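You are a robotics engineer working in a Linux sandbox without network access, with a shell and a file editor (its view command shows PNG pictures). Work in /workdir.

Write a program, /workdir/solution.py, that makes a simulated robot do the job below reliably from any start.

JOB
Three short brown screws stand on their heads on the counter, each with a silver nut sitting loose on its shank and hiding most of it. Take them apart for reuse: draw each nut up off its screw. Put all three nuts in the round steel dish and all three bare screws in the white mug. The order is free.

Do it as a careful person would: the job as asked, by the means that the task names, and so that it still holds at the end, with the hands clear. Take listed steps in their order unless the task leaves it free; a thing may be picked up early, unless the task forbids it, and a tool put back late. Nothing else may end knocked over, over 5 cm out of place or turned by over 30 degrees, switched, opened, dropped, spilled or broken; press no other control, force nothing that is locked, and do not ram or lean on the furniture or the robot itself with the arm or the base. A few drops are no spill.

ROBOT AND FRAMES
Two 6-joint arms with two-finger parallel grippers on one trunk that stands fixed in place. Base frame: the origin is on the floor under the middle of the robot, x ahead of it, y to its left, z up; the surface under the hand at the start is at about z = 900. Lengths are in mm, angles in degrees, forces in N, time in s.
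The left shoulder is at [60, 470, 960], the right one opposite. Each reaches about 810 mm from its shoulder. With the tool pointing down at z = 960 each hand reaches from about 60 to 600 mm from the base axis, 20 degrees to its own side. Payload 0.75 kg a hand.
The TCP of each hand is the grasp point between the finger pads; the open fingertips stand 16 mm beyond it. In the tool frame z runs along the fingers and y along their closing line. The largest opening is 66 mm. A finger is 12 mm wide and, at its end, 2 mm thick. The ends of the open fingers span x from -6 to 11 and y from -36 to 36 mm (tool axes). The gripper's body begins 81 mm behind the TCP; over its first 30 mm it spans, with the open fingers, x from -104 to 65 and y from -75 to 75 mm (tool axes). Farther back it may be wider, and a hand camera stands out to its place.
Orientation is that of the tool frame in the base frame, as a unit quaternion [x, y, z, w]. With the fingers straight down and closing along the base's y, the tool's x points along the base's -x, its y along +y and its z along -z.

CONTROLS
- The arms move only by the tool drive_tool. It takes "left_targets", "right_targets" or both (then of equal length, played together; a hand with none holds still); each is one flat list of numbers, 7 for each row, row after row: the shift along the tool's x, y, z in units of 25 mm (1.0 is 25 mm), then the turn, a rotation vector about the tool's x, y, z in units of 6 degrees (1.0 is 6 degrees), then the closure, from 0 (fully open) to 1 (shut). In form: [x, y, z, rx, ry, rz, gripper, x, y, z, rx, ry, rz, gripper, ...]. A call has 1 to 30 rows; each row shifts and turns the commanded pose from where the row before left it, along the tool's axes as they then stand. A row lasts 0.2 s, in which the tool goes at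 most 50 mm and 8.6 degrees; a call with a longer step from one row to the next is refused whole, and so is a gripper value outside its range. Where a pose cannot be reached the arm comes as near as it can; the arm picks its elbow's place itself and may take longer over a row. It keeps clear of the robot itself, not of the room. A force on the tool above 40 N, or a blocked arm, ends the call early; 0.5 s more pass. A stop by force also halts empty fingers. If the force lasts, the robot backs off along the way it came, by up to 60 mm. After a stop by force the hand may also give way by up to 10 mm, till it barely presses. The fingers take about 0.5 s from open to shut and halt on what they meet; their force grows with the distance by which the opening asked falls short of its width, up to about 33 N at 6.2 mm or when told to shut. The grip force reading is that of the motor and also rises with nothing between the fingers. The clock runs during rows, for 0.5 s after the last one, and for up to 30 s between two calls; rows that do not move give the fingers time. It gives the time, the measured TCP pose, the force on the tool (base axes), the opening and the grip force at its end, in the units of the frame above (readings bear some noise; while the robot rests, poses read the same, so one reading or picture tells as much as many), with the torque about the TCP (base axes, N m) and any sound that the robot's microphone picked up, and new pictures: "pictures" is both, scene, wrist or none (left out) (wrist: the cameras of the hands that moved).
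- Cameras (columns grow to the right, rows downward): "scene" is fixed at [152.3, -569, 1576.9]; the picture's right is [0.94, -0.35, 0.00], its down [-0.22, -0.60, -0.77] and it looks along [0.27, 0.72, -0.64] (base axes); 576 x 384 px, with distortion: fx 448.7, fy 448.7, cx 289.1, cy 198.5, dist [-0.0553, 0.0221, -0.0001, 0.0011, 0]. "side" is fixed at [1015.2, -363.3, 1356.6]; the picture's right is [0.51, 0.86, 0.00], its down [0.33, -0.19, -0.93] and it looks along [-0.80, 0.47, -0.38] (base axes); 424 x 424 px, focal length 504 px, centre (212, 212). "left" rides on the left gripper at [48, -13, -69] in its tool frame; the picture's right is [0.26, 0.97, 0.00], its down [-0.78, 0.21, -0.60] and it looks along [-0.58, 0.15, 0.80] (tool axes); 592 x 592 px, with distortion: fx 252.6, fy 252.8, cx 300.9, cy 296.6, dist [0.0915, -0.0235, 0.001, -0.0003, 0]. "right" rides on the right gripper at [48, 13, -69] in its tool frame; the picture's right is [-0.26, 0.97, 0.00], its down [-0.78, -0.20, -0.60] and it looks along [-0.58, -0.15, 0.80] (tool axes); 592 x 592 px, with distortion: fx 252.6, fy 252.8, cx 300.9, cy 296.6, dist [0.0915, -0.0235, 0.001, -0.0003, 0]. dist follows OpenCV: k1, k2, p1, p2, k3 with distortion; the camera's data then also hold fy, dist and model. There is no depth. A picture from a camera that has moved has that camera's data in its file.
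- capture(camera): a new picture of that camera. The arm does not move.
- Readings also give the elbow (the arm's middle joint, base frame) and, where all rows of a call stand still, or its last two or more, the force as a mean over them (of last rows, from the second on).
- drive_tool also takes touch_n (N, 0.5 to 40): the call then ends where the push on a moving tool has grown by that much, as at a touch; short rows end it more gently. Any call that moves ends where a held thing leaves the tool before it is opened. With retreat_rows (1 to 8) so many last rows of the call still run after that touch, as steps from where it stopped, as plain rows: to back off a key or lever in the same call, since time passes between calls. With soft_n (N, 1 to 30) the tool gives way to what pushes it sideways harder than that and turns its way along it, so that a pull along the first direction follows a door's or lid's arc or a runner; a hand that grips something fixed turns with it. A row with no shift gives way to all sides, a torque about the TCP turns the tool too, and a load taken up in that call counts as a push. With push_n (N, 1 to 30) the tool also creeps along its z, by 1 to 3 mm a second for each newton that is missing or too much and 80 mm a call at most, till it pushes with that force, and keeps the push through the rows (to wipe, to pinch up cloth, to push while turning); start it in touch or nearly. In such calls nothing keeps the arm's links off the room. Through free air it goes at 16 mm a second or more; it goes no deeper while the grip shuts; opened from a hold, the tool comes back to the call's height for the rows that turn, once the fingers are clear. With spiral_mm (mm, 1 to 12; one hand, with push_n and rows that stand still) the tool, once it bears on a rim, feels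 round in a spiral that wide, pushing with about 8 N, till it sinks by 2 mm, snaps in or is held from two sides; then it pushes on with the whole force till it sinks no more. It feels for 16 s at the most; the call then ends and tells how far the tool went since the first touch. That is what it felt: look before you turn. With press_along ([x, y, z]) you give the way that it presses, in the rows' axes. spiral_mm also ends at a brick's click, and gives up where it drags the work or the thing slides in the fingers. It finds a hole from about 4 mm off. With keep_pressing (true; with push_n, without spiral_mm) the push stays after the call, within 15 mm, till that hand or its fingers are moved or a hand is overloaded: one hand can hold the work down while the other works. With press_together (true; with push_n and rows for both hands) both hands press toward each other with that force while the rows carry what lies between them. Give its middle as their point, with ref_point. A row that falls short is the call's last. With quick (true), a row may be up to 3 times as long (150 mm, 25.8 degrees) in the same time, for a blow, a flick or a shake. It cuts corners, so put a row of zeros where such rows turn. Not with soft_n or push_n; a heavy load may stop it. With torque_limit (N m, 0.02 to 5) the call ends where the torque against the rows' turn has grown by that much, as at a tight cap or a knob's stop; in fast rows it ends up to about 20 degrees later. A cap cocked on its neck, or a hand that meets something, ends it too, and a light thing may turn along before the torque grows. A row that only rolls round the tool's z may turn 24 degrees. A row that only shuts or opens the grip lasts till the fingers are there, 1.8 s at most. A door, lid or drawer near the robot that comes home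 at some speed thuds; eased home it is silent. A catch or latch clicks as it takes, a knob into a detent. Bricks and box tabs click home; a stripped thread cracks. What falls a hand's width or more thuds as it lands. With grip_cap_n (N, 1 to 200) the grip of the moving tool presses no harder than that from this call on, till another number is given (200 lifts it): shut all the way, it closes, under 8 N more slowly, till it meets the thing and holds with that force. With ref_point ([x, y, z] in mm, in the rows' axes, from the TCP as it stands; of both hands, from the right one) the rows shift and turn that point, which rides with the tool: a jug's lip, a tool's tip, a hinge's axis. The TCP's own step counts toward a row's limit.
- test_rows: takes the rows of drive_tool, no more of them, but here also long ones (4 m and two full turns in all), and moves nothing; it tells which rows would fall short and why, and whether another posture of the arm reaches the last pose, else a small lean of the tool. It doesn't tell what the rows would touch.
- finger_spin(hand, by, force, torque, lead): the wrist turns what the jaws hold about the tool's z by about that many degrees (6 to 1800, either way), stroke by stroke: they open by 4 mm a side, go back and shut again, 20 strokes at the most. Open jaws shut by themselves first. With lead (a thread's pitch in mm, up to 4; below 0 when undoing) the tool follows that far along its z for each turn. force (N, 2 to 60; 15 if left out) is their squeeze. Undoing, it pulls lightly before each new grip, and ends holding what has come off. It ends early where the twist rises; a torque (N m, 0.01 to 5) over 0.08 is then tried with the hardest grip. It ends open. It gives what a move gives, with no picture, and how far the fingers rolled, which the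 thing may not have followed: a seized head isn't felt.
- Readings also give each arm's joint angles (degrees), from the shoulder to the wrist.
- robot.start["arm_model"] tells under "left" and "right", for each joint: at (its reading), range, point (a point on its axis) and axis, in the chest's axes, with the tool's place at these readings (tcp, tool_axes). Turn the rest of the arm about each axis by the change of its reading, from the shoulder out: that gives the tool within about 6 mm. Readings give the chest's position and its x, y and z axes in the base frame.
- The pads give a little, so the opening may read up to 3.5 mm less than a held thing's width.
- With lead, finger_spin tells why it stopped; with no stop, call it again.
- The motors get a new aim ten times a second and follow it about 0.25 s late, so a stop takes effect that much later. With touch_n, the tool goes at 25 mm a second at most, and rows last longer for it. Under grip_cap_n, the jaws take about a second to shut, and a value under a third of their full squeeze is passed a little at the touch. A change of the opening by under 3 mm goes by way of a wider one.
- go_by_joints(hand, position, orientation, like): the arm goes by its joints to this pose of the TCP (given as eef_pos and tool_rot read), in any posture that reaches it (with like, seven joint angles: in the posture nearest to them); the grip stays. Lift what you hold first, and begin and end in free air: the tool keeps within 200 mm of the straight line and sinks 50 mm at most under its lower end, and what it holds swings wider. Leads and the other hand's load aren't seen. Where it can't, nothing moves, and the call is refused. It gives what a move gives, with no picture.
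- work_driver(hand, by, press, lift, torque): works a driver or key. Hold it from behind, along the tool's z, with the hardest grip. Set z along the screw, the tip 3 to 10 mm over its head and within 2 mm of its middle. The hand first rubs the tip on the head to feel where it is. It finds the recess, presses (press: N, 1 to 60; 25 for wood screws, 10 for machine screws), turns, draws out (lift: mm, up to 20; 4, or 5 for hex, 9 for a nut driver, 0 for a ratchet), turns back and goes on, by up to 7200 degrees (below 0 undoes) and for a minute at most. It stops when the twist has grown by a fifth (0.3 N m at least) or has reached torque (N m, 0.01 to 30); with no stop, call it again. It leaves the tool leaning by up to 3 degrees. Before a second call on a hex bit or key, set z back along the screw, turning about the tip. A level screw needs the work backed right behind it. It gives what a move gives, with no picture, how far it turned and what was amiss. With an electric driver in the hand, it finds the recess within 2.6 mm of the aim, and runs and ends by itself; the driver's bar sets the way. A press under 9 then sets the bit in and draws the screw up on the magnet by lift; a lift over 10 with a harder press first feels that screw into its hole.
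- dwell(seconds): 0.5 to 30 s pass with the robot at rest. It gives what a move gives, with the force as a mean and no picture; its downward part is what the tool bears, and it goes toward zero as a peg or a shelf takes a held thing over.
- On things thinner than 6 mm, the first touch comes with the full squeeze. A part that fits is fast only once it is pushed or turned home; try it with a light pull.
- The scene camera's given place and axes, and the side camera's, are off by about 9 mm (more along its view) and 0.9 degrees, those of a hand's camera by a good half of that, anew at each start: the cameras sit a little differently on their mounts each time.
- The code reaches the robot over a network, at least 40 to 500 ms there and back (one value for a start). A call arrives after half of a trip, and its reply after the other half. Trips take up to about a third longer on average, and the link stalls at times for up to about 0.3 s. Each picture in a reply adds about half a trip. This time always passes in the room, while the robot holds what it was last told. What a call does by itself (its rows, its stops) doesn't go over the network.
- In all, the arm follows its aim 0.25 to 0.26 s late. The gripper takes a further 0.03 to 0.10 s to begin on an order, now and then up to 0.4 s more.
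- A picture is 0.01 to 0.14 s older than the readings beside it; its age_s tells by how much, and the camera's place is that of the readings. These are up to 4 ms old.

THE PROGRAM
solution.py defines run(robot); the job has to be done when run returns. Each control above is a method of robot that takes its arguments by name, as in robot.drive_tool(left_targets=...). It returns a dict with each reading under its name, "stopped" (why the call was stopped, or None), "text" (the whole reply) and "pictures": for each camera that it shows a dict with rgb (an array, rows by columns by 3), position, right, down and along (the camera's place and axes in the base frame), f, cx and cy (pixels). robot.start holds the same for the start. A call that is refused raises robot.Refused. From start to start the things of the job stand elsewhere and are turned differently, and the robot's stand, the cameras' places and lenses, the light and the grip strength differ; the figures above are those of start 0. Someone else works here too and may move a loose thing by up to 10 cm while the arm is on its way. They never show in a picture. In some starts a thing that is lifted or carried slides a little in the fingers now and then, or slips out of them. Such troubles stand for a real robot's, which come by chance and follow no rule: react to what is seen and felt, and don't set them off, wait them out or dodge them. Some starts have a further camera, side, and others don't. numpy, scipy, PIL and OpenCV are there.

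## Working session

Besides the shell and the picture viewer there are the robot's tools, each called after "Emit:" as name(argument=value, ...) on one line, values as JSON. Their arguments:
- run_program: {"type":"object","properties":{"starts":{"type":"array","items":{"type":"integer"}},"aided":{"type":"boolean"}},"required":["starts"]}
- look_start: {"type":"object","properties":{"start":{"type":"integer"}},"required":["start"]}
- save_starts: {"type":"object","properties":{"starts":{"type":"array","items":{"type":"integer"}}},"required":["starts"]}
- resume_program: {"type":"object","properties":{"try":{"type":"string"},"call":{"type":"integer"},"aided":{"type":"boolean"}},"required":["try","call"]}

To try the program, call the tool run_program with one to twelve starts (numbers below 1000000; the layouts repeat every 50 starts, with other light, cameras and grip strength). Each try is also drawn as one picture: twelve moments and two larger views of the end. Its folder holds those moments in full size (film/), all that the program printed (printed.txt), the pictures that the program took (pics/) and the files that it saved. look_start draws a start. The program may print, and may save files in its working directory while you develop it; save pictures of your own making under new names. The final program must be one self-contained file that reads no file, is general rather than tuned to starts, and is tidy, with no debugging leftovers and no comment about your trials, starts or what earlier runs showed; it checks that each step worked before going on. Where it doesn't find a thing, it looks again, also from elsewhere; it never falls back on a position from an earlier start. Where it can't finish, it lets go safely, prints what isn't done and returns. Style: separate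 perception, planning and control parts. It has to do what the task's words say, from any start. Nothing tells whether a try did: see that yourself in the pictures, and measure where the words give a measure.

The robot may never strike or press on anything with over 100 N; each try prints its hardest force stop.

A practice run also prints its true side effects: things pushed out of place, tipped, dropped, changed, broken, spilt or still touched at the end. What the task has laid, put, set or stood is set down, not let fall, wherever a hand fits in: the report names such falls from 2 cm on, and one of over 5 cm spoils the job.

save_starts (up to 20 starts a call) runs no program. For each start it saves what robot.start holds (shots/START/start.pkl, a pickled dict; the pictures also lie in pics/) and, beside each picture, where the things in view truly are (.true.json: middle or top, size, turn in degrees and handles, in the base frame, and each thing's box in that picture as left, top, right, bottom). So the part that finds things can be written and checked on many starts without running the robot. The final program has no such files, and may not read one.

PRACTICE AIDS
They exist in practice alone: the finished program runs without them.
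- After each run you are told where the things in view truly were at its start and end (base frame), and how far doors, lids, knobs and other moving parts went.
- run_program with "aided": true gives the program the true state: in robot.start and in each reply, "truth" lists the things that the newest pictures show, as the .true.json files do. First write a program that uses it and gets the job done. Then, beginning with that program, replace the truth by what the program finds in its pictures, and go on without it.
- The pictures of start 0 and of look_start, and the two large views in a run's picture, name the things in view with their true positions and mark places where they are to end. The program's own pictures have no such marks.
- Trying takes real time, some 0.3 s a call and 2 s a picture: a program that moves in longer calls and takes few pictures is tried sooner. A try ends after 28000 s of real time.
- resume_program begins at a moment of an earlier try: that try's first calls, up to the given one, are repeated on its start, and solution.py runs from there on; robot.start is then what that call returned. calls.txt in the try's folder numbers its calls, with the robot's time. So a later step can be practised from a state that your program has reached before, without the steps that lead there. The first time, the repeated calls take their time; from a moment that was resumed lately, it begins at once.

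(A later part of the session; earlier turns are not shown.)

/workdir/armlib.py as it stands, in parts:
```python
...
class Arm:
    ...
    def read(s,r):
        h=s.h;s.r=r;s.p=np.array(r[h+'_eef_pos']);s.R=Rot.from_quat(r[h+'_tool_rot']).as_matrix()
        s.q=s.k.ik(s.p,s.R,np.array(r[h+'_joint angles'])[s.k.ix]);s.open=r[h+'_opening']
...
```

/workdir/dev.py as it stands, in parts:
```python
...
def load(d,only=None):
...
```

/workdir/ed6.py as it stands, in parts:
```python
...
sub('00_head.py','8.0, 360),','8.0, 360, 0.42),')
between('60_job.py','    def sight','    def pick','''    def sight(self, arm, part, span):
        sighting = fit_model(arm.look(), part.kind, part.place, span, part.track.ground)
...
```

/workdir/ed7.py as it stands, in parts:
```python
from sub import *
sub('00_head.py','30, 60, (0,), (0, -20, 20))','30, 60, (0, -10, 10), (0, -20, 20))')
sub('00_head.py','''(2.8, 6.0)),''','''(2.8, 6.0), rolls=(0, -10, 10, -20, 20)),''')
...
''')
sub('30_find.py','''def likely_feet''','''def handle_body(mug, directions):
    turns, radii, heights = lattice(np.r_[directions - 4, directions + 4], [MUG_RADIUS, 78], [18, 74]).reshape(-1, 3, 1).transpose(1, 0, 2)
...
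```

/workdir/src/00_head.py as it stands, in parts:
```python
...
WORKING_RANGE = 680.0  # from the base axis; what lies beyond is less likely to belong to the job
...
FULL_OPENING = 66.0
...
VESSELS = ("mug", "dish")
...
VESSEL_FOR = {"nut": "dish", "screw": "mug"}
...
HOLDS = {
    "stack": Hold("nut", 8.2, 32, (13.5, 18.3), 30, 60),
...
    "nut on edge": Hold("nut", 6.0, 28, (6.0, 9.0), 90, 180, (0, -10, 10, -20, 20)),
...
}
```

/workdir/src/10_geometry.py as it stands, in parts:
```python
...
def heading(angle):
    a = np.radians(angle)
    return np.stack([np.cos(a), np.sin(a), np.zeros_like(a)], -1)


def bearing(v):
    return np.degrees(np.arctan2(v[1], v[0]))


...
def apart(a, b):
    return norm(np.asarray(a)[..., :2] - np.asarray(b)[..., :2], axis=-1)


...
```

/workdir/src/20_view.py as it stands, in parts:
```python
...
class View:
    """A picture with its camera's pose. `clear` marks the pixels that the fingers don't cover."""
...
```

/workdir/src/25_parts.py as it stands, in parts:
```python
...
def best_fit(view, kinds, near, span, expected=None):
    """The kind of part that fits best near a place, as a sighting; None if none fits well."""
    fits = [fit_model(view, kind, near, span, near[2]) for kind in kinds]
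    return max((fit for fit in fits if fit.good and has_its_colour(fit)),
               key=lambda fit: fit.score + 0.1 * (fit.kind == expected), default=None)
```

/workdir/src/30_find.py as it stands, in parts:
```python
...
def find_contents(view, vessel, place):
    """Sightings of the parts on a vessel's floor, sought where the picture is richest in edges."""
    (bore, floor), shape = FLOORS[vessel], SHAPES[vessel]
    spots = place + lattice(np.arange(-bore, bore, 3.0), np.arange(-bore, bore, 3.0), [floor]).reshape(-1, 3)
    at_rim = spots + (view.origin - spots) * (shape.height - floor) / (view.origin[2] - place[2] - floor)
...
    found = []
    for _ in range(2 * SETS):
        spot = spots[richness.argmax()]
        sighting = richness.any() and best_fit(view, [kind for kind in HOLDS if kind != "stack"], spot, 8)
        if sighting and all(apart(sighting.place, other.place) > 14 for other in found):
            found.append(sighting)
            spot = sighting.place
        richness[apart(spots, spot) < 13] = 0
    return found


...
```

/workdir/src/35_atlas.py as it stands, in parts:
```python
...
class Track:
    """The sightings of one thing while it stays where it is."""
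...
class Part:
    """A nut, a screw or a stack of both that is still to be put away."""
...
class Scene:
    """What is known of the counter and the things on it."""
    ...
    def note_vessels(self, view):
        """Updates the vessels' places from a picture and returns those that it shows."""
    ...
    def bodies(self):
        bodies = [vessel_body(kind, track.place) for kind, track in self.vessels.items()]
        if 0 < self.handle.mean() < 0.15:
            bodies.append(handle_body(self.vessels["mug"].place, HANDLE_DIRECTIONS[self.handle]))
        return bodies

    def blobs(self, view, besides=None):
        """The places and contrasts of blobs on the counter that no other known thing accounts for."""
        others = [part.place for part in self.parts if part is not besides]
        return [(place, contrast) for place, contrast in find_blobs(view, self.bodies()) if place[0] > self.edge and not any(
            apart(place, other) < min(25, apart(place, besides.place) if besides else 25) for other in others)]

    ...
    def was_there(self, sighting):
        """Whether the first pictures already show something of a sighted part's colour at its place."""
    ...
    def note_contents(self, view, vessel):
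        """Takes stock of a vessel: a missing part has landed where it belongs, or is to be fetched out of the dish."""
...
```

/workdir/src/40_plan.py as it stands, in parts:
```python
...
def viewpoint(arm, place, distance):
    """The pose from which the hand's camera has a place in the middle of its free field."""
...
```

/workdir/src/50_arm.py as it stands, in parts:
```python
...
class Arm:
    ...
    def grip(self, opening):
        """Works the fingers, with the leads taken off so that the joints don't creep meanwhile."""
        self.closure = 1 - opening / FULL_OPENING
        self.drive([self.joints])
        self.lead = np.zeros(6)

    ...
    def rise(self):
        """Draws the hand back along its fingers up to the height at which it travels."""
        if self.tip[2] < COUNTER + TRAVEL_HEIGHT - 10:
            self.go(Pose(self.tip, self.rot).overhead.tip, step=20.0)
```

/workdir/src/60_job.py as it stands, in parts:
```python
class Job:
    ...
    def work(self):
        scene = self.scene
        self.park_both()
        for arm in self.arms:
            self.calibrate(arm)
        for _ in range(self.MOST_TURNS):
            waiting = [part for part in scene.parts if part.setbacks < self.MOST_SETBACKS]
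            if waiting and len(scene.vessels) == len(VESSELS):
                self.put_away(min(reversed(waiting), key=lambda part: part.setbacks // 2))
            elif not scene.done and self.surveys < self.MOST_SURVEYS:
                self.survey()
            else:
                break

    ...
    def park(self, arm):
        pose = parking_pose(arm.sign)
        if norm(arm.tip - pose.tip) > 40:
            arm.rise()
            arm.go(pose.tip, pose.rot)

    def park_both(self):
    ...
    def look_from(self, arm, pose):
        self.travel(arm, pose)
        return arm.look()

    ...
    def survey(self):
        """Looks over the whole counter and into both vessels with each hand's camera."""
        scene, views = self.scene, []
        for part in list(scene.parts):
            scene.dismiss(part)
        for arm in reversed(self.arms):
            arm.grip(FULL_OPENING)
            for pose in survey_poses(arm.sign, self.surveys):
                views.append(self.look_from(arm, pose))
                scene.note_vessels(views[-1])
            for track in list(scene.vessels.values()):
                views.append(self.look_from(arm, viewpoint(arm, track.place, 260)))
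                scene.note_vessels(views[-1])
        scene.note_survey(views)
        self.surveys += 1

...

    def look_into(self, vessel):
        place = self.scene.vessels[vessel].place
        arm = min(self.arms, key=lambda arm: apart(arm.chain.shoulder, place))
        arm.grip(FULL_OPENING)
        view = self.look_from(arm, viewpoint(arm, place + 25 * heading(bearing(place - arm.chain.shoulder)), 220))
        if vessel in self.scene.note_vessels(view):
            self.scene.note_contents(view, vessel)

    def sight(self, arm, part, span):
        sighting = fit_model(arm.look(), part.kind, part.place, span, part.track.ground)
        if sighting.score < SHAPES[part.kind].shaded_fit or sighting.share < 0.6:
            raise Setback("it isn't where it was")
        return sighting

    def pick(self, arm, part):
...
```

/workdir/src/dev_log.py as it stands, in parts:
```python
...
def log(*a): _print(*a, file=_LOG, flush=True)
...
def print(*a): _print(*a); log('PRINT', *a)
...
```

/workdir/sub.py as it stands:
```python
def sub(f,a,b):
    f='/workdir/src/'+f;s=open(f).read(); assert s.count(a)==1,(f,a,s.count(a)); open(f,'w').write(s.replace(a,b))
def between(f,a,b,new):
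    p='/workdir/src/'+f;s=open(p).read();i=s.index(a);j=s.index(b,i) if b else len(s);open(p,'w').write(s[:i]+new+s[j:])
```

```bash
cd /workdir && python3 - <<'EOF'
from sub import *
sub('00_head.py','''65, 90)),
}
''','''65, 90)),
}
SINGLE_KINDS = [kind for kind in HOLDS if kind != "stack"]
''')
sub('30_find.py','[kind for kind in HOLDS if kind != "stack"]','SINGLE_KINDS')
s=open('src/35_atlas.py').read().rstrip('\n')+'''

    def note_strays(self, view):
        """Reopens the job for a part that is counted as stored but lies on the counter near the camera."""
        rest = reduce(View.without, self.bodies(), view)
        for place, _ in self.blobs(view):
            near = norm(place - view.origin) < 330 and norm(place[:2]) < WORKING_RANGE
            stray = near and best_fit(rest, SINGLE_KINDS, place, 10)
            contents = stray and self.stored[VESSEL_FOR[HOLDS[stray.kind].takes]]
            if contents and not self.was_there(stray):
                contents.pop()
                self.parts.append(Part(stray.kind, stray.place, stray.yaw, lost=True))


'''
open('src/35_atlas.py','w').write(s)
between('60_job.py','    def look_into','    def sight','''    def look_into(self, vessel):
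        """Takes stock of what is in a vessel and of what lies round it."""
        scene = self.scene
        place = scene.vessels[vessel].place
        arm = min(self.arms, key=lambda arm: apart(arm.chain.shoulder, place))
        arm.rise()
        arm.grip(FULL_OPENING)
        view = self.look_from(arm, viewpoint(arm, place + 25 * heading(bearing(place - arm.chain.shoulder)), 220))
        if vessel in scene.note_vessels(view):
            scene.note_contents(view, vessel)
            if scene.done:
                scene.note_strays(view)

''')
sub('60_job.py','''part.setbacks // 2))
''','''part.setbacks // 2))
                for vessel in VESSELS if scene.done else ():
                    self.look_into(vessel)
''')
sub('60_job.py','''        scene = self.scene
        arm.grip(FULL_OPENING)
        for distance''','''        scene = self.scene
        arm.open_wide()
        for distance''')
sub('60_job.py','''        arm.rise()
        arm.grip(FULL_OPENING)
''','''        arm.open_wide()
''')
sub('60_job.py','''            arm.grip(FULL_OPENING)
''','''            arm.open_wide()
''')
s=open('src/50_arm.py').read().rstrip('\n')+'''

    def open_wide(self):
        """Opens the fingers out of the camera's way, once they are clear of everything."""
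        self.rise()
        if self.closure:
            self.grip(FULL_OPENING)


'''
open('src/50_arm.py','w').write(s)
EOF
cat > t37.py <<'EOF'
from dev import *
import re
for d in sorted(glob.glob('runs/01[256]_*')):
    cur={}
    for l in open(d+'/log.txt'):
        m=re.match(r'  = (?:add|open_track) . S\((mug|dish).*-> T\(\[([^\]]*)\]',l)
        if m:cur[m[1]]=Track(np.array(m[2].split(),float))
    s,V,M=load(d,lambda r:'tag' in r)
    for v in V:
        S=Scene([]);S.vessels=cur;S.stored={k:[0,0,0] for k in VESSELS};S.edge=230
        S.note_strays(v)
        if S.parts:print(d,v.n,S.parts,{k:t.place for k,t in cur.items()})
EOF
python3 t37.py
```

```text
runs/015_start103 78 [Part(kind='nut on edge', place=array([442.29, -52.2 , 897.97]), yaw=np.float64(101.0), relayed=False, lost=True, setbacks=0, track=None)] {'mug': array([352.2, -42.3, 900. ]), 'dish': array([362.6, 125.5, 898.7])}
runs/016_start150 84 [Part(kind='nut on edge', place=array([ 500.14, -105.41,  897.89]), yaw=np.float64(91.0), relayed=False, lost=True, setbacks=0, track=None)] {'dish': array([511.5,  85. , 898.8]), 'mug': array([415.8, -76.3, 901.2])}
```

```bash
cd /workdir && wc -l src/* && cat src/00_head* src/10_geometry* src/20_view*
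```

```text
   84 src/00_head.py
  123 src/10_geometry.py
  118 src/20_view.py
  160 src/25_parts.py
  148 src/30_find.py
  206 src/35_atlas.py
  233 src/40_plan.py
  140 src/50_arm.py
  314 src/60_job.py
   70 src/dev_log.py
 1596 total
"""Draws three nuts off their screws; the nuts go into the dish, the screws into the mug.

Lengths are in mm and angles in degrees, in the robot's base frame unless said otherwise.
"""
from contextlib import suppress
from copy import copy
from dataclasses import dataclass, field, replace
from functools import cache, cached_property, reduce

import cv2
import numpy as np
from numpy.linalg import norm
from scipy.optimize import least_squares
from scipy.spatial.transform import Rotation

UP = np.array([0.0, 0.0, 1.0])
COUNTER = 900.0
ZONE_X, ZONE_Y, CELL = (150, 740), (-480, 480), 2.0  # the part of the room that is mapped from above
WORKING_RANGE = 680.0  # from the base axis; what lies beyond is less likely to belong to the job
SHADOW_DEPTH = 0.5  # the logarithm of how much darker the counter is in the shade
GOOD_FIT = 0.48

PINCH = np.array([3.5, 0.0, 17.5])  # the middle of the fingertips, in the tool frame
FULL_OPENING = 66.0
FINGER_LENGTH = 97.0
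STRETCH_MARGIN, EASY_SLACK = 12.0, 12.0
TRAVEL_HEIGHT = 115.0

NUT_WIDTH, NUT_HEIGHT, HOLE_RADIUS = 16.2, 8.0, 3.8
HEAD_RADIUS, HEAD_HEIGHT, BRIM_HEIGHT = 10.1, 6.0, 4.5
SHANK_WIDTH, SCREW_LENGTH, LYING_SLANT = 5.0, 22.0, 27.0
SCREW_PIECES = ((5.6, 0.3, 4.3), (HEAD_RADIUS, 4.3, 4.7), (SHANK_WIDTH / 2, 5.0, 21.0))  # radius, from and to height
MUG_RADIUS, MUG_BAND, MUG_BORE, MUG_HEIGHT, MUG_FLOOR = 43.0, 39.8, 38.0, 80.0, 4.0
HANDLE_WIDTH, HANDLE_DIRECTIONS = 14.0, np.arange(0, 360, 4.0)
DISH_RADIUS, DISH_BORE, DISH_HEIGHT, DISH_FLOOR = 74.0, 62.3, 42.0, 14.0
VESSELS = ("mug", "dish")
FLOORS = {"mug": (MUG_BORE, MUG_FLOOR), "dish": (DISH_BORE, DISH_FLOOR)}
VESSEL_FOR = {"nut": "dish", "screw": "mug"}
SETS = 3


@dataclass(frozen=True)
class Shape:
    """How a thing shows in a picture."""
    width: float  # of its main outline
    height: float  # of that outline over its foot
    period: float  # the turn after which it looks the same; 0 if it is round
    shaded_fit: float = GOOD_FIT  # the least score that it reaches in the shade of the hand


SHAPES = {
    "stack": Shape(NUT_WIDTH, 12.0, 60),
    "nut": Shape(NUT_WIDTH, NUT_HEIGHT, 60, 0.38),
    "nut on edge": Shape(NUT_WIDTH, NUT_WIDTH / 2, 180, 0.38),
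    "screw": Shape(2 * HEAD_RADIUS, BRIM_HEIGHT, 0),
    "lying screw": Shape(2 * HEAD_RADIUS, 8.0, 360, 0.42),
    "mug": Shape(2 * MUG_RADIUS, MUG_HEIGHT - 1.5, 0),
    "dish": Shape(2 * DISH_RADIUS, DISH_HEIGHT - 1.0, 0),
}


@dataclass(frozen=True)
class Hold:
    """How a part is taken."""
    takes: str
    height: float  # of the fingertips over the part's foot
    opening: float  # on the way down
    widths: tuple  # the least and most that the opening reads with the part held
    yaw: float = 0.0  # of the hand from the part's own
    yaw_step: float = 15.0
    rolls: tuple = (0,)
    skews: tuple = (0,)  # turns away from the proper yaw that will do where room is short


HOLDS = {
    "stack": Hold("nut", 8.2, 32, (13.5, 18.3), 30, 60),
    "nut": Hold("nut", 2.0, 32, (13.5, 18.5), 30, 60, (0, -10, 10), (0, -20, 20)),
    "nut on edge": Hold("nut", 6.0, 28, (6.0, 9.0), 90, 180, (0, -10, 10, -20, 20)),
    "screw": Hold("screw", 11.0, 26, (2.8, 6.0), rolls=(0, -10, 10, -20, 20)),
    "lying screw": Hold("screw", 4.0, 36, (9.0, 24.0), 0, 180, (0, -10, 10, -20, 20), (0, -20, 20, -40, 40, -65, 65, 90)),
}
SINGLE_KINDS = [kind for kind in HOLDS if kind != "stack"]


# ---------------------------------------------------------------- geometry

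def turn(rotvec):
    return Rotation.from_rotvec(rotvec, degrees=True).as_matrix()


def turn_of(matrix):
    return Rotation.from_matrix(matrix).as_rotvec(degrees=True)


def frame(x, y, z):
    """The rotation nearest to three rounded axes."""
    u, _, vt = np.linalg.svd(np.array([x, y, z], float).T)
    return u @ vt


def unit(v):
    return v / (norm(v, axis=-1, keepdims=True) + 1e-12)


def wrap(angle, period=360.0):
    return (angle + period / 2) % period - period / 2


def heading(angle):
    a = np.radians(angle)
    return np.stack([np.cos(a), np.sin(a), np.zeros_like(a)], -1)


def bearing(v):
    return np.degrees(np.arctan2(v[1], v[0]))


def above(place, height):
    """The point at a height over the counter, straight above or below a place."""
    return np.array([place[0], place[1], COUNTER + height])


def apart(a, b):
    return norm(np.asarray(a)[..., :2] - np.asarray(b)[..., :2], axis=-1)


def circle(radius, height, count):
    return radius * heading(np.linspace(0, 360, count, endpoint=False)) + height * UP


def lattice(*axes):
    return np.stack(np.meshgrid(*axes, indexing="ij"), -1)


def attitude(yaw, pitch=0.0, roll=0.0):
    """Fingers down and closing across the yaw; pitch swings the tips ahead, roll to the left."""
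    angles = np.stack(np.broadcast_arrays(yaw, roll, 180 - pitch), -1)
    return Rotation.from_euler("ZXY", angles, degrees=True).as_matrix()


def hand_yaw(rot):
    return bearing(rot[:, 1]) - 90


def finger_outline(opening, length=70.0):
    """Points round each finger's cross-sections, in tool axes from the pinch point."""
    return np.array([[(x, side * (opening / 2 + y), -d)
                      for d in np.arange(0, length, 4.0)
                      for x in np.linspace(-5 - 0.36 * d, 5 + 0.22 * d, 3)
                      for y in (0, 2 + 0.44 * d)] for side in (-1, 1)])


class Chain:
    """Kinematics of one arm, from its joint angles to the pinch point between the fingertips."""

    def __init__(self, start, side):
        model = start["arm_model"][side]
        chest = np.array(start["chest position"])
        self.live = [i for i, axis in enumerate(model["axis"]) if np.any(axis)]
        self.zero = np.array(model["at"])[self.live]
        self.limits = np.array(model["range"])[self.live]
        self.points = np.array(model["point"])[self.live] + chest
        self.axes = unit(np.array(model["axis"])[self.live])
        self.tool = frame(*model["tool_axes"])
        self.tip = np.array(model["tcp"]) + chest + self.tool @ PINCH
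        self.shoulder, elbow, wrist = self.points[[1, 2, 4]]
        self.hand_length = norm(self.tip - wrist)
        self.stretch = norm(elbow - self.shoulder) + norm(wrist - elbow) - STRETCH_MARGIN

    def frames(self, joints):
        """Pinch point, tool axes, and each joint's axis with a point on it."""
        rot, shift, axes, points = np.eye(3), np.zeros(3), [], []
        for axis, point, step in zip(self.axes, self.points, turn(self.axes * (joints - self.zero)[:, None])):
            axes.append(rot @ axis)
            points.append(rot @ point + shift)
            shift = shift + rot @ (point - step @ point)
            rot = rot @ step
        return rot @ self.tip + shift, rot @ self.tool, np.array(axes), np.array(points)

    def pose(self, joints):
        return self.frames(joints)[:2]

    def solve(self, tip, rot, joints):
        """The joint angles near the given ones that reach a pose."""
        joints = np.array(joints, float)
        for _ in range(30):
            at, axes_now, axes, points = self.frames(joints)
            miss = np.r_[tip - at, 200 * np.radians(turn_of(rot @ axes_now.T))]
            if norm(miss) < 0.01:
                break
            jac = np.r_[np.cross(axes, at - points).T, 200 * axes.T]
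            step = np.degrees(np.linalg.solve(jac.T @ jac + np.eye(6), jac.T @ miss))
            joints += step * min(1.0, 15 / abs(step).max())
        return joints

    def slack(self, tip, rot):
        """How much farther the wrist could go before the elbow comes close to straight."""
        return self.stretch - norm(tip - self.hand_length * rot[..., 2] - self.shoulder, axis=-1)

    def lean(self, tip, rot, slack):
        """The attitude, tilted about the fingertips towards the shoulder as far as the reach asks."""
        step = turn(2 * unit(np.cross(tip - self.shoulder, UP)))
        while self.slack(tip, rot) < slack and rot[2, 2] < -0.4:
            rot = step @ rot
        return rot


# -------------------------------------------------------------- perception

def sample(image, pixels):
    """Bilinear values of an image at an array of (column, row) places."""
    flat = pixels.reshape(-1, 2).astype(np.float32)
    padded = np.zeros((-(-len(flat) // 512) * 512, 2), np.float32)
    padded[:len(flat)] = flat
    values = cv2.remap(image, padded.reshape(-1, 512, 2), None, cv2.INTER_LINEAR, borderMode=cv2.BORDER_REPLICATE)
    return values.reshape(len(padded), -1)[:len(flat)].reshape(pixels.shape[:-1] + image.shape[2:])


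def blur(image, sigma):
    return cv2.GaussianBlur(image, (0, 0), sigma)


class View:
    """A picture with its camera's pose. `clear` marks the pixels that the fingers don't cover."""

    def __init__(self, picture):
        self.rgb = np.asarray(picture["rgb"], np.float32)
        self.focal = np.array([picture["f"], picture.get("fy", picture["f"])])
        self.centre = np.array([picture["cx"], picture["cy"]])
        self.dist = np.array(picture.get("dist", np.zeros(5)), float)
        self.origin = np.array(picture["position"], float)
        self.axes = frame(picture["right"], picture["down"], picture["along"])
        self.clear = np.zeros(self.rgb.shape[:2], np.float32)
        self.clear[3:-3, 3:-3] = 1

    @cached_property
    def tones(self):
        """Brightness and blueness on a logarithmic scale, where exposure and colour cast only add a constant."""
        logs = np.log(blur(self.rgb, 0.8) + 12)
        return np.dstack([logs.mean(2), logs[..., 2] - logs[..., 0]])

    @cached_property
    def slopes(self):
        """Relative change per pixel of brightness and of blueness, along columns and rows."""
        sharp, soft = blur(self.rgb, 0.7), blur(self.rgb, 6) + 5
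        planes = sharp.mean(2), 1.5 * (sharp[..., 2] - sharp[..., 0] * soft[..., 2] / soft[..., 0])
        return np.dstack([np.gradient(plane, axis=axis) / (soft.mean(2) + 20) for plane in planes for axis in (1, 0)])

    def pixels(self, local):
        """Where points given in the camera's axes appear; those far out of view land off the picture."""
        depth = np.maximum(local[..., 2], 0.55 * norm(local[..., :2], axis=-1) + 1e-6)
        x, y = local[..., 0] / depth, local[..., 1] / depth
        k1, k2, p1, p2, k3 = self.dist
        r2 = x * x + y * y
        gain = 1 + r2 * (k1 + r2 * (k2 + r2 * k3))
        bent = np.stack([x * gain + 2 * p1 * x * y + p2 * (r2 + 2 * x * x),
                         y * gain + 2 * p2 * x * y + p1 * (r2 + 2 * y * y)], -1)
        return np.where((depth > local[..., 2])[..., None], 10 * bent, bent) * self.focal + self.centre

    def project(self, points):
        return self.pixels((points - self.origin) @ self.axes)

    def shows(self, pixels):
        return sample(self.clear, pixels) > 0.99

    def from_above(self, height):
        """The picture laid out on a level grid: its points, their tones and whether they are in view."""
        grid = lattice(np.arange(*ZONE_X, CELL), np.arange(*ZONE_Y, CELL), [COUNTER + height])[:, :, 0]
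        pixels = self.project(grid)
        steep = apart(grid, self.origin) < 3 * (self.origin[2] - COUNTER - height)
        return grid, sample(self.tones, pixels), self.shows(pixels) & steep

    def without(self, points):
        """The same view with the pixels of a convex body left out."""
        view, hull = copy(self), cv2.convexHull(self.project(points).round().astype(np.int32))
        view.clear = cv2.polylines(cv2.fillConvexPoly(self.clear.copy(), hull, 0), [hull], True, 0, 4)
        return view


def finger_edges(opening, count):
    """Points along the three outline edges at each fingertip, in tool axes from the pinch point."""
    ends = np.array([[(-3.5, 0, 0), (3.5, 0, 0)],
                     [(-19.46, 4.04, -40), (-5.70, 0.20, -2)],
                     [(5.38, 2.40, -2), (9.39, 11.25, -22)]])
    edges = np.linspace(ends[:, 0], ends[:, 1], count, axis=1) + [0, opening / 2 - 0.08, 0]
    return np.concatenate([edges, edges[:, ::-1] * [1, -1, 1]])


def fit_mount(view, opening, origin, axes):
    """The hand camera's true place and axes on the tool, from the fingers' outline; None if it isn't seen."""
    def outline(edges, error):
        pixels = view.pixels((edges - origin - axes @ error[:3]) @ axes @ turn(error[3:]))
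        along = unit(np.gradient(pixels, axis=1))
        return pixels.reshape(-1, 2), (along[..., ::-1] * [1, -1]).reshape(-1, 2)

    grey = view.rgb.mean(2)
    edges = finger_edges(opening, 3)
    outward = outline(edges, np.zeros(6))[1]
    shifts = lattice(np.arange(-14, 15.0), np.arange(-14, 15.0), np.arange(-30, 31.0, 2)).reshape(-1, 3)
    pixels = view.pixels((edges.reshape(-1, 3) - origin) @ axes - shifts[:, None])
    soft = blur(np.minimum(grey, 110), 2)
    contrast = (sample(soft, pixels + 3 * outward) - sample(soft, pixels - 3 * outward)).sum(1)
    error = np.r_[shifts[contrast.argmax()], 0, 0, 0]
    edges = finger_edges(opening, 10)
    spread = np.array([4, 4, 8, 0.35, 0.35, 0.35])
    for span in (7, 4, 3):
        pixels, outward = outline(edges, error)
        steps = np.arange(-span, span + 0.1, 0.25)
        across = pixels[:, None] + outward[:, None] * steps[:, None]
        rise = sample(grey, across + outward[:, None]) - sample(grey, across - outward[:, None])
        peak = rise.max(1, keepdims=True)
        weight = np.maximum(rise - peak / 2, 1e-6) * (abs(steps - steps[rise.argmax(1), None]) < 2.5)
        seen = pixels + outward * (weight @ steps / weight.sum(1))[:, None]
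        sharp = peak[:, 0] > 12

        def misfit(e):
            return np.r_[((outline(edges, e)[0] - seen) * outward).sum(1)[sharp] / 0.25, e / spread]

        fit = least_squares(misfit, error, loss="soft_l1", f_scale=2.0)
        error = fit.x
    if (abs(fit.fun[:-6]) < 2).sum() < 0.85 * len(seen):
        return None
    return origin + axes @ error[:3], axes @ turn(error[3:])
```

```bash
cd /workdir && cat src/25_parts* src/30_find*
```

```text
def edge_support(view, points, tangents, dark_inside):
    """How well (0 to 1) the picture shows an edge at each point, and whether the point is in view."""
    pixels = view.project(points)
    along = unit(view.project(points + 0.2 * tangents) - pixels)
    slope = sample(view.slopes, pixels)
    across = slope[..., 1::2] * along[..., :1] - slope[..., 0::2] * along[..., 1:]
    lengthwise = slope[..., 0::2] * along[..., :1] + slope[..., 1::2] * along[..., 1:]
    strength = np.where(dark_inside & (across[..., 0] < 0), 0, norm(across, axis=-1))
    strength = np.maximum(strength - 0.7 * norm(lengthwise, axis=-1), 0)
    return strength / (strength + 0.06), view.shows(pixels)


def ring_edge(radius, height, count):
    return circle(radius, height, count), np.cross(UP, circle(1, 0, count))


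def nut_edges(eye, base):
    """The edges of a nut's top and hole and of the flats that face the eye, in its own frame."""
    faces = heading(np.repeat(np.arange(6) * 60.0, 5))
    along = np.cross(UP, faces)
    reach = np.tile(np.linspace(-3.9, 3.9, 5), 6)[:, None]
    hexagon, chamfer = NUT_WIDTH / 2 * faces + reach * along + base * UP, 0.03 * reach ** 2 * UP
    facing = faces @ eye > 0.15
    edges = [(hexagon + NUT_HEIGHT * UP - chamfer, along, False), ((hexagon + chamfer)[facing], along[facing], False)]
    if eye[2] > 0.35:
        hole, round_hole = ring_edge(HOLE_RADIUS, base + NUT_HEIGHT, 18)
        shown = (unit(hole[:, :2]) @ unit(eye[:2]) > -0.3) | (base == 0)
        edges.append((hole[shown], round_hole[shown], True))
    if eye[2] < 0.7:
        corners = NUT_WIDTH / np.sqrt(3) * heading(np.arange(30, 360, 60.0))
        heights = (base + np.linspace(2, NUT_HEIGHT - 2, 4))[:, None]
        for corner in corners[np.argsort(corners @ np.cross(UP, eye))[[0, -1]]]:
            edges.append((corner + heights * UP, UP + 0 * heights, False))
    return edges


def screw_edges(eye):
    """The silhouette of a bare screw, in its own frame: what its head, brim and shank don't hide of each other."""
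    side = unit(np.cross(UP, eye))
    slant, upward = norm(eye[:2]), np.cross(eye, side)

    def covered(points, radius, low, high):
        across, along = abs(points @ side), points @ upward - slant * (low + high) / 2
        bulge = abs(eye[2]) * np.sqrt(np.maximum(radius ** 2 - across ** 2, 0))
        return (across < radius + 1) & (abs(along) < slant * (high - low) / 2 + bulge + 1)

    edges = []
    for piece in SCREW_PIECES:
        radius, low, high = piece
        ring, round_ring = ring_edge(radius, 0, round(3 * radius) * (radius > SHANK_WIDTH))
        ring[:, 2] = np.where(ring @ eye * eye[2] < 0, high, low)
        heights = np.arange(low + 2, high - 1, 2.0)[:, None]
        points = np.vstack([ring, heights * UP + radius * side, heights * UP - radius * side])
        tangents = np.vstack([round_ring * np.sign(eye[2]), UP + 0 * heights, 0 * heights - UP])
        shown = ~np.any([covered(points, *other) for other in SCREW_PIECES if other != piece], axis=0)
        edges.append((points[shown], tangents[shown], True))
    return edges


def stack_edges(eye):
    rim, round_rim = ring_edge(HEAD_RADIUS, BRIM_HEIGHT, 30)
    shown = norm((rim + eye / eye[2] * np.array([6, 10, 14])[:, None, None])[..., :2], axis=-1).min(0) > 9.8
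    return nut_edges(eye, HEAD_HEIGHT) + [(rim[shown], round_rim[shown], True)]


def mug_edges():
    inner, round_inner = ring_edge(MUG_BAND, SHAPES["mug"].height, 48)
    return [(*ring_edge(MUG_RADIUS, SHAPES["mug"].height, 48), True), (inner, -round_inner, True)]


def dish_edges(eye):
    floor, round_floor = ring_edge(DISH_BORE, DISH_FLOOR, 32)
    shown = norm((floor + eye / eye[2] * (DISH_HEIGHT - DISH_FLOOR))[:, :2], axis=1) < DISH_RADIUS
    return [(*ring_edge(DISH_RADIUS, SHAPES["dish"].height, 64), False), (floor[shown], round_floor[shown], False)]


def model_edges(kind, yaw, eye):
    """A thing's visible edges, from the middle of its foot: points, tangents, and whether it's dark inside."""
    axes, origin = turn([0, 0, yaw]), np.zeros(3)
    if kind == "lying screw":
        axes = axes @ turn([0, 90 + LYING_SLANT, 0])
        origin = HEAD_RADIUS * np.cos(np.radians(LYING_SLANT)) * UP - BRIM_HEIGHT * axes[:, 2]
        edges = screw_edges(eye @ axes)
    elif kind == "nut on edge":
        axes = axes @ turn([0, np.copysign(90, eye @ axes[:, 0]), 0])
        origin = NUT_WIDTH / 2 * UP - NUT_HEIGHT / 2 * axes[:, 2]
        edges = nut_edges(eye @ axes, 0.0)
    elif kind == "nut":
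        edges = nut_edges(eye @ axes, 0.0)
    elif kind == "mug":
        edges = mug_edges()
    else:
        edges = {"stack": stack_edges, "screw": screw_edges, "dish": dish_edges}[kind](eye @ axes)
    return (origin + np.vstack([edge[0] for edge in edges]) @ axes.T, np.vstack([edge[1] for edge in edges]) @ axes.T,
            np.concatenate([np.full(len(edge[0]), edge[2]) for edge in edges]))


@dataclass
class Sighting:
    kind: str
    place: np.ndarray  # the middle of the thing's foot
    yaw: float
    score: float  # how well the edges that are in view fit
    share: float  # of the edges that is in view
    view: View

    @property
    def good(self):
        return self.score > GOOD_FIT and self.share > (0.3 if self.kind in VESSELS else 0.6)


def fit_model(view, kind, near, span, ground=None):
    """Fits a thing's edges within `span` of a place.

    Its distance from the camera follows from its size, and from the height of its ground if that is given.
    """
    shape = SHAPES[kind]
    distance, ray = norm(view.origin - near - shape.height * UP), unit(view.origin - near - shape.height * UP)
    pixel = distance / view.focal[0]
    nearer = 1.1 * pixel / shape.width * distance  # blur widens an outline by about a pixel
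    place, yaw, step = near + nearer * ray, 0.0, max(0.7, 0.8 * pixel)
    sideways, fine = np.arange(-span, span + step, step), np.arange(-2, 3.0)
    for turn_step, depth_step in ((None, 2.5 * (kind in VESSELS)), (None, 2), (None, 2), (3, 1.5), (2, 0.8), (1, 0.4)):
        eye, ray = unit(view.origin - place), unit(view.origin - place - shape.height * UP)
        places = place + lattice(sideways, sideways, np.unique(fine * depth_step)).reshape(-1, 3) @ [[1, 0, 0], [0, 1, 0], ray]
        yaws = yaw + (np.arange(0, shape.period or 1, 10.0) if not (turn_step and shape.period) else turn_step * fine[1:4])
        fits = [edge_support(view, places[:, None] + points, tangents, dark)
                for points, tangents, dark in (model_edges(kind, each, eye) for each in yaws)]
        merits = np.array([np.where(shown, support, 0.2).mean(1) for support, shown in fits])
        if ground is not None:
            merits -= 0.008 * np.maximum(abs(places[:, 2] - nearer * ray[2] - ground) - 2, 0)
        i, j = np.unravel_index(merits.argmax(), merits.shape)
        place, yaw, step = places[j], yaws[i], 0.6 * step
        sideways = fine * step
    support, shown = (values[j] for values in fits[i])
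    return Sighting(kind, place - nearer * ray, yaw, support[shown].sum() / max(shown.sum(), 1), shown.mean(), view)


def tone_contrast(sighting):
    """How much brighter and how much bluer than its surroundings a sighted part is."""
    view = sighting.view
    edges = model_edges(sighting.kind, sighting.yaw, unit(view.origin - sighting.place))[0]
    outline = view.project(sighting.place + edges)
    middle = outline.mean(0)
    inside, around = middle + 0.75 * (outline - middle), view.project(sighting.place + circle(22, 0, 36))
    return np.median(sample(view.tones, inside), axis=0) - np.median(sample(view.tones, around), axis=0)


def has_its_colour(sighting):
    brighter, bluer = tone_contrast(sighting)
    return bluer > -0.08 if HOLDS[sighting.kind].takes == "nut" else brighter < -0.25 and bluer < -0.12


def best_fit(view, kinds, near, span, expected=None):
    """The kind of part that fits best near a place, as a sighting; None if none fits well."""
    fits = [fit_model(view, kind, near, span, near[2]) for kind in kinds]
    return max((fit for fit in fits if fit.good and has_its_colour(fit)),
               key=lambda fit: fit.score + 0.1 * (fit.kind == expected), default=None)


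def kernel_polar(radius):
    reach = np.arange(-np.ceil(radius / CELL), np.ceil(radius / CELL) + 1) * CELL
    x, y = np.meshgrid(reach, reach, indexing="ij")
    return np.hypot(x, y), np.arctan2(y, x)


def correlate(image, kernel):
    return cv2.filter2D(image.astype(np.float32), -1, kernel.astype(np.float32), borderType=cv2.BORDER_CONSTANT)


def rim_in_view(view, kind, place):
    """The share of a vessel's rim that is in view; none if the camera looks at it too obliquely."""
    shape = SHAPES[kind]
    steep = apart(place, view.origin) < 1.5 * (view.origin[2] - place[2] - shape.height)
    return steep * view.shows(view.project(place + circle(shape.width / 2, shape.height, 36))).mean()


def vessel_body(kind, place):
    radius = SHAPES[kind].width / 2 + 3.5
    return place + np.vstack([circle(radius, 0, 24), circle(radius, SHAPES[kind].height, 24)])


def handle_body(mug, directions):
    turns, radii, heights = lattice(np.r_[directions - 4, directions + 4], [MUG_RADIUS, 78], [18, 74]).reshape(-1, 3, 1).transpose(1, 0, 2)
    return mug + radii * heading(turns[:, 0]) + heights * UP


def likely_feet(view, kind):
    """Places at which the mug or the dish may stand, from circles of about its size in a picture."""
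    shape = SHAPES[kind]
    grid, tones, shown = view.from_above(shape.height)
    along_x, along_y = np.gradient(blur(tones, 0.6), axis=(0, 1))
    doubled = ((along_x + 1j * along_y) ** 2).sum(2)  # twice the angle, so that an edge's sign doesn't count
    edges = shown * doubled / (abs(doubled) + 0.04 ** 2)
    circles = []
    for scale in np.arange(0.86, 1.15, 3.0 / shape.width):
        radii, angles = kernel_polar(scale * shape.width / 2 + 3)
        ring = np.maximum(1 - abs(radii - scale * (shape.width / 2 - 1)) / 3, 0)
        ring /= ring.sum()
        match = correlate(edges.real, ring * np.cos(2 * angles)) + correlate(edges.imag, ring * np.sin(2 * angles))
        middle = grid.reshape(-1, 3)[match.argmax()]
        circles.append((match.max(), middle, view.origin + (middle - view.origin) / scale - shape.height * UP))
    circles.sort(key=lambda found: -found[0])
    return [foot for i, (_, middle, foot) in enumerate(circles)
            if sum(apart(middle, other[1]) < 5 for other in circles[:i]) < 2][:5]


def band_contrast(view, place):
    """How much darker and how much bluer than the enamel inside it the band on the mug's rim is."""
    band, enamel = (sample(view.tones, view.project(place + circle(radius, SHAPES["mug"].height, 72)))
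                    for radius in ((MUG_RADIUS + MUG_BAND) / 2, MUG_BAND - 4))
    shown = view.shows(view.project(place + circle(MUG_BAND, SHAPES["mug"].height, 72)))
    return np.median((band - enamel)[shown], axis=0) * [-1, 1]


def find_vessels(view, known):
    """Sightings of the mug and of the dish, where enough of their rims is in view."""
    found = {}
    for kind in VESSELS:
        fits = [fit_model(view, kind, foot, 3) for foot in likely_feet(view, kind)]
        fits += [fit_model(view, kind, known[kind].place, 8)] if kind in known else []
        fits = [fit for fit in fits if fit.good and rim_in_view(view, kind, fit.place) > 0.5
                and abs(fit.place[2] - COUNTER) < 8 + 0.06 * norm(fit.place - view.origin)
                and (kind == "dish" or all(band_contrast(view, fit.place) > (0.15, -0.01)))]
        if fits:
            found[kind] = max(fits, key=lambda fit: fit.score)
        if kind in found or kind in known and rim_in_view(view, kind, known[kind].place) < 0.7:
            view = view.without(vessel_body(kind, {**known, **found}[kind].place))
    return found


def confirm_vessel(view, kind, place):
    """A vessel's exact place near its known one; None if it has gone. A look from too low can't tell and leaves it as known."""
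    if unit(view.origin - place - SHAPES[kind].height * UP)[2] < 0.35:
        return place
    sighting = fit_model(view, kind, place, 6)
    return sighting.place if sighting.good else None


def bare_directions(view, place):
    """The directions round the mug in which only wood shows where the pale handle would be."""
    radii, heights = lattice(np.arange(54, 73, 3.0), np.arange(48, 69, 5.0)).reshape(-1, 2).T
    pixels = view.project(place + heading(HANDLE_DIRECTIONS)[:, None] * radii[:, None] + UP * heights[:, None])
    shown = view.without(vessel_body("mug", place)).shows(pixels)
    blue = sample(view.tones, pixels)[..., 1]
    wood = np.percentile(blue[shown], 25) if shown.any() else -np.inf
    return (shown.mean(1) > 0.5) & ((shown & (blue > wood + 0.15)).sum(1) < 0.1 * shown.sum(1))


def edge_richness(view, places):
    """How full of sharp edges the picture is where a part would be that stood at each place."""
    pixels = view.project(places[..., None, :] + np.vstack([circle(radius, 6, 16) for radius in (3, 6, 9)]))
    return (np.minimum(norm(sample(view.slopes, pixels), axis=-1), 0.15) * view.shows(pixels)).mean(-1)


def find_blobs(view, bodies):
    """Places where something of the size of a nut or screw stands out from a plain ground, with its contrast."""
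    rest = reduce(View.without, bodies, view)
    grid, tones, shown = rest.from_above(6.0)
    ground = np.dstack([cv2.medianBlur(np.clip(40 * tones[..., i] + zero, 0, 255).astype(np.uint8), 21) / 40 - zero / 40
                        for i, zero in enumerate((0, 128))])
    odd = np.minimum(norm((tones - ground) * [1, 1.5], axis=2), 0.7)
    radii, angles = kernel_polar(30)

    def mean(image, mask, least):
        count = correlate(shown, mask)
        return np.where(count > least * mask.sum(), correlate(image * shown, mask) / np.maximum(count, 1), np.nan)

    sectors = [(radii > 21) & (radii < 30) & (abs(wrap(np.degrees(angles) - a)) < 25) for a in range(0, 360, 45)]
    odds, lights, blues = ([mean(image, sector, 0.3) for sector in sectors] for image in (odd, *tones.transpose(2, 0, 1)))
    clutter = np.fmax.reduce([*odds, np.fmax.reduce(lights) - np.fmin.reduce(lights) - SHADOW_DEPTH,
                              np.fmax.reduce(blues) - np.fmin.reduce(blues) - 0.2])
    contrast = np.nan_to_num(mean(odd, radii < 9, 0.7) - clutter)
    contrast[correlate(view.from_above(6.0)[2], radii < 24) < 0.93 * (radii < 24).sum()] = 0
    peaks = (contrast > 0.15) & (contrast == cv2.dilate(contrast, np.ones((15, 15))))
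    blobs = [(place, value * min((edge_richness(rest, place) - 0.04) / 0.05, 1))  # shadows have no sharp edges
             for place, value in zip(grid[peaks] - 6.0 * UP, contrast[peaks])]
    return [blob for blob in blobs if blob[1] > 0]


def find_contents(view, vessel, place):
    """Sightings of the parts on a vessel's floor, sought where the picture is richest in edges."""
    (bore, floor), shape = FLOORS[vessel], SHAPES[vessel]
    spots = place + lattice(np.arange(-bore, bore, 3.0), np.arange(-bore, bore, 3.0), [floor]).reshape(-1, 3)
    at_rim = spots + (view.origin - spots) * (shape.height - floor) / (view.origin[2] - place[2] - floor)
    richness = edge_richness(view, spots) * (apart(spots, place) < bore - 8) & (apart(at_rim, place) < shape.width / 2 - 10)
    found = []
    for _ in range(2 * SETS):
        spot = spots[richness.argmax()]
        sighting = richness.any() and best_fit(view, SINGLE_KINDS, spot, 8)
        if sighting and all(apart(sighting.place, other.place) > 14 for other in found):
            found.append(sighting)
            spot = sighting.place
        richness[apart(spots, spot) < 13] = 0
    return found


def find_counter_edge(view):
    """The x at which the wood ends at the counter's metal front edge; None if that isn't in view."""
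    grid, tones, shown = view.from_above(0.0)
    blue = cv2.blur(tones[..., 1], (3, 3))
    step = np.clip((blue[:-4] - blue[4:]) / 0.15 - 0.7, 0, 1) * (shown[:-4] & shown[4:])
    x, y = grid[2:-2, :, 0], grid[2:-2, :, 1] - view.origin[1]
    lines = np.arange(ZONE_X[0], 400, CELL)
    lengths = np.max([np.histogram(x + slope * y, lines, weights=step * CELL)[0] for slope in np.linspace(-0.1, 0.1, 21)], axis=0)
    return lines[lengths.argmax()] if lengths.max() > 60 else None
```

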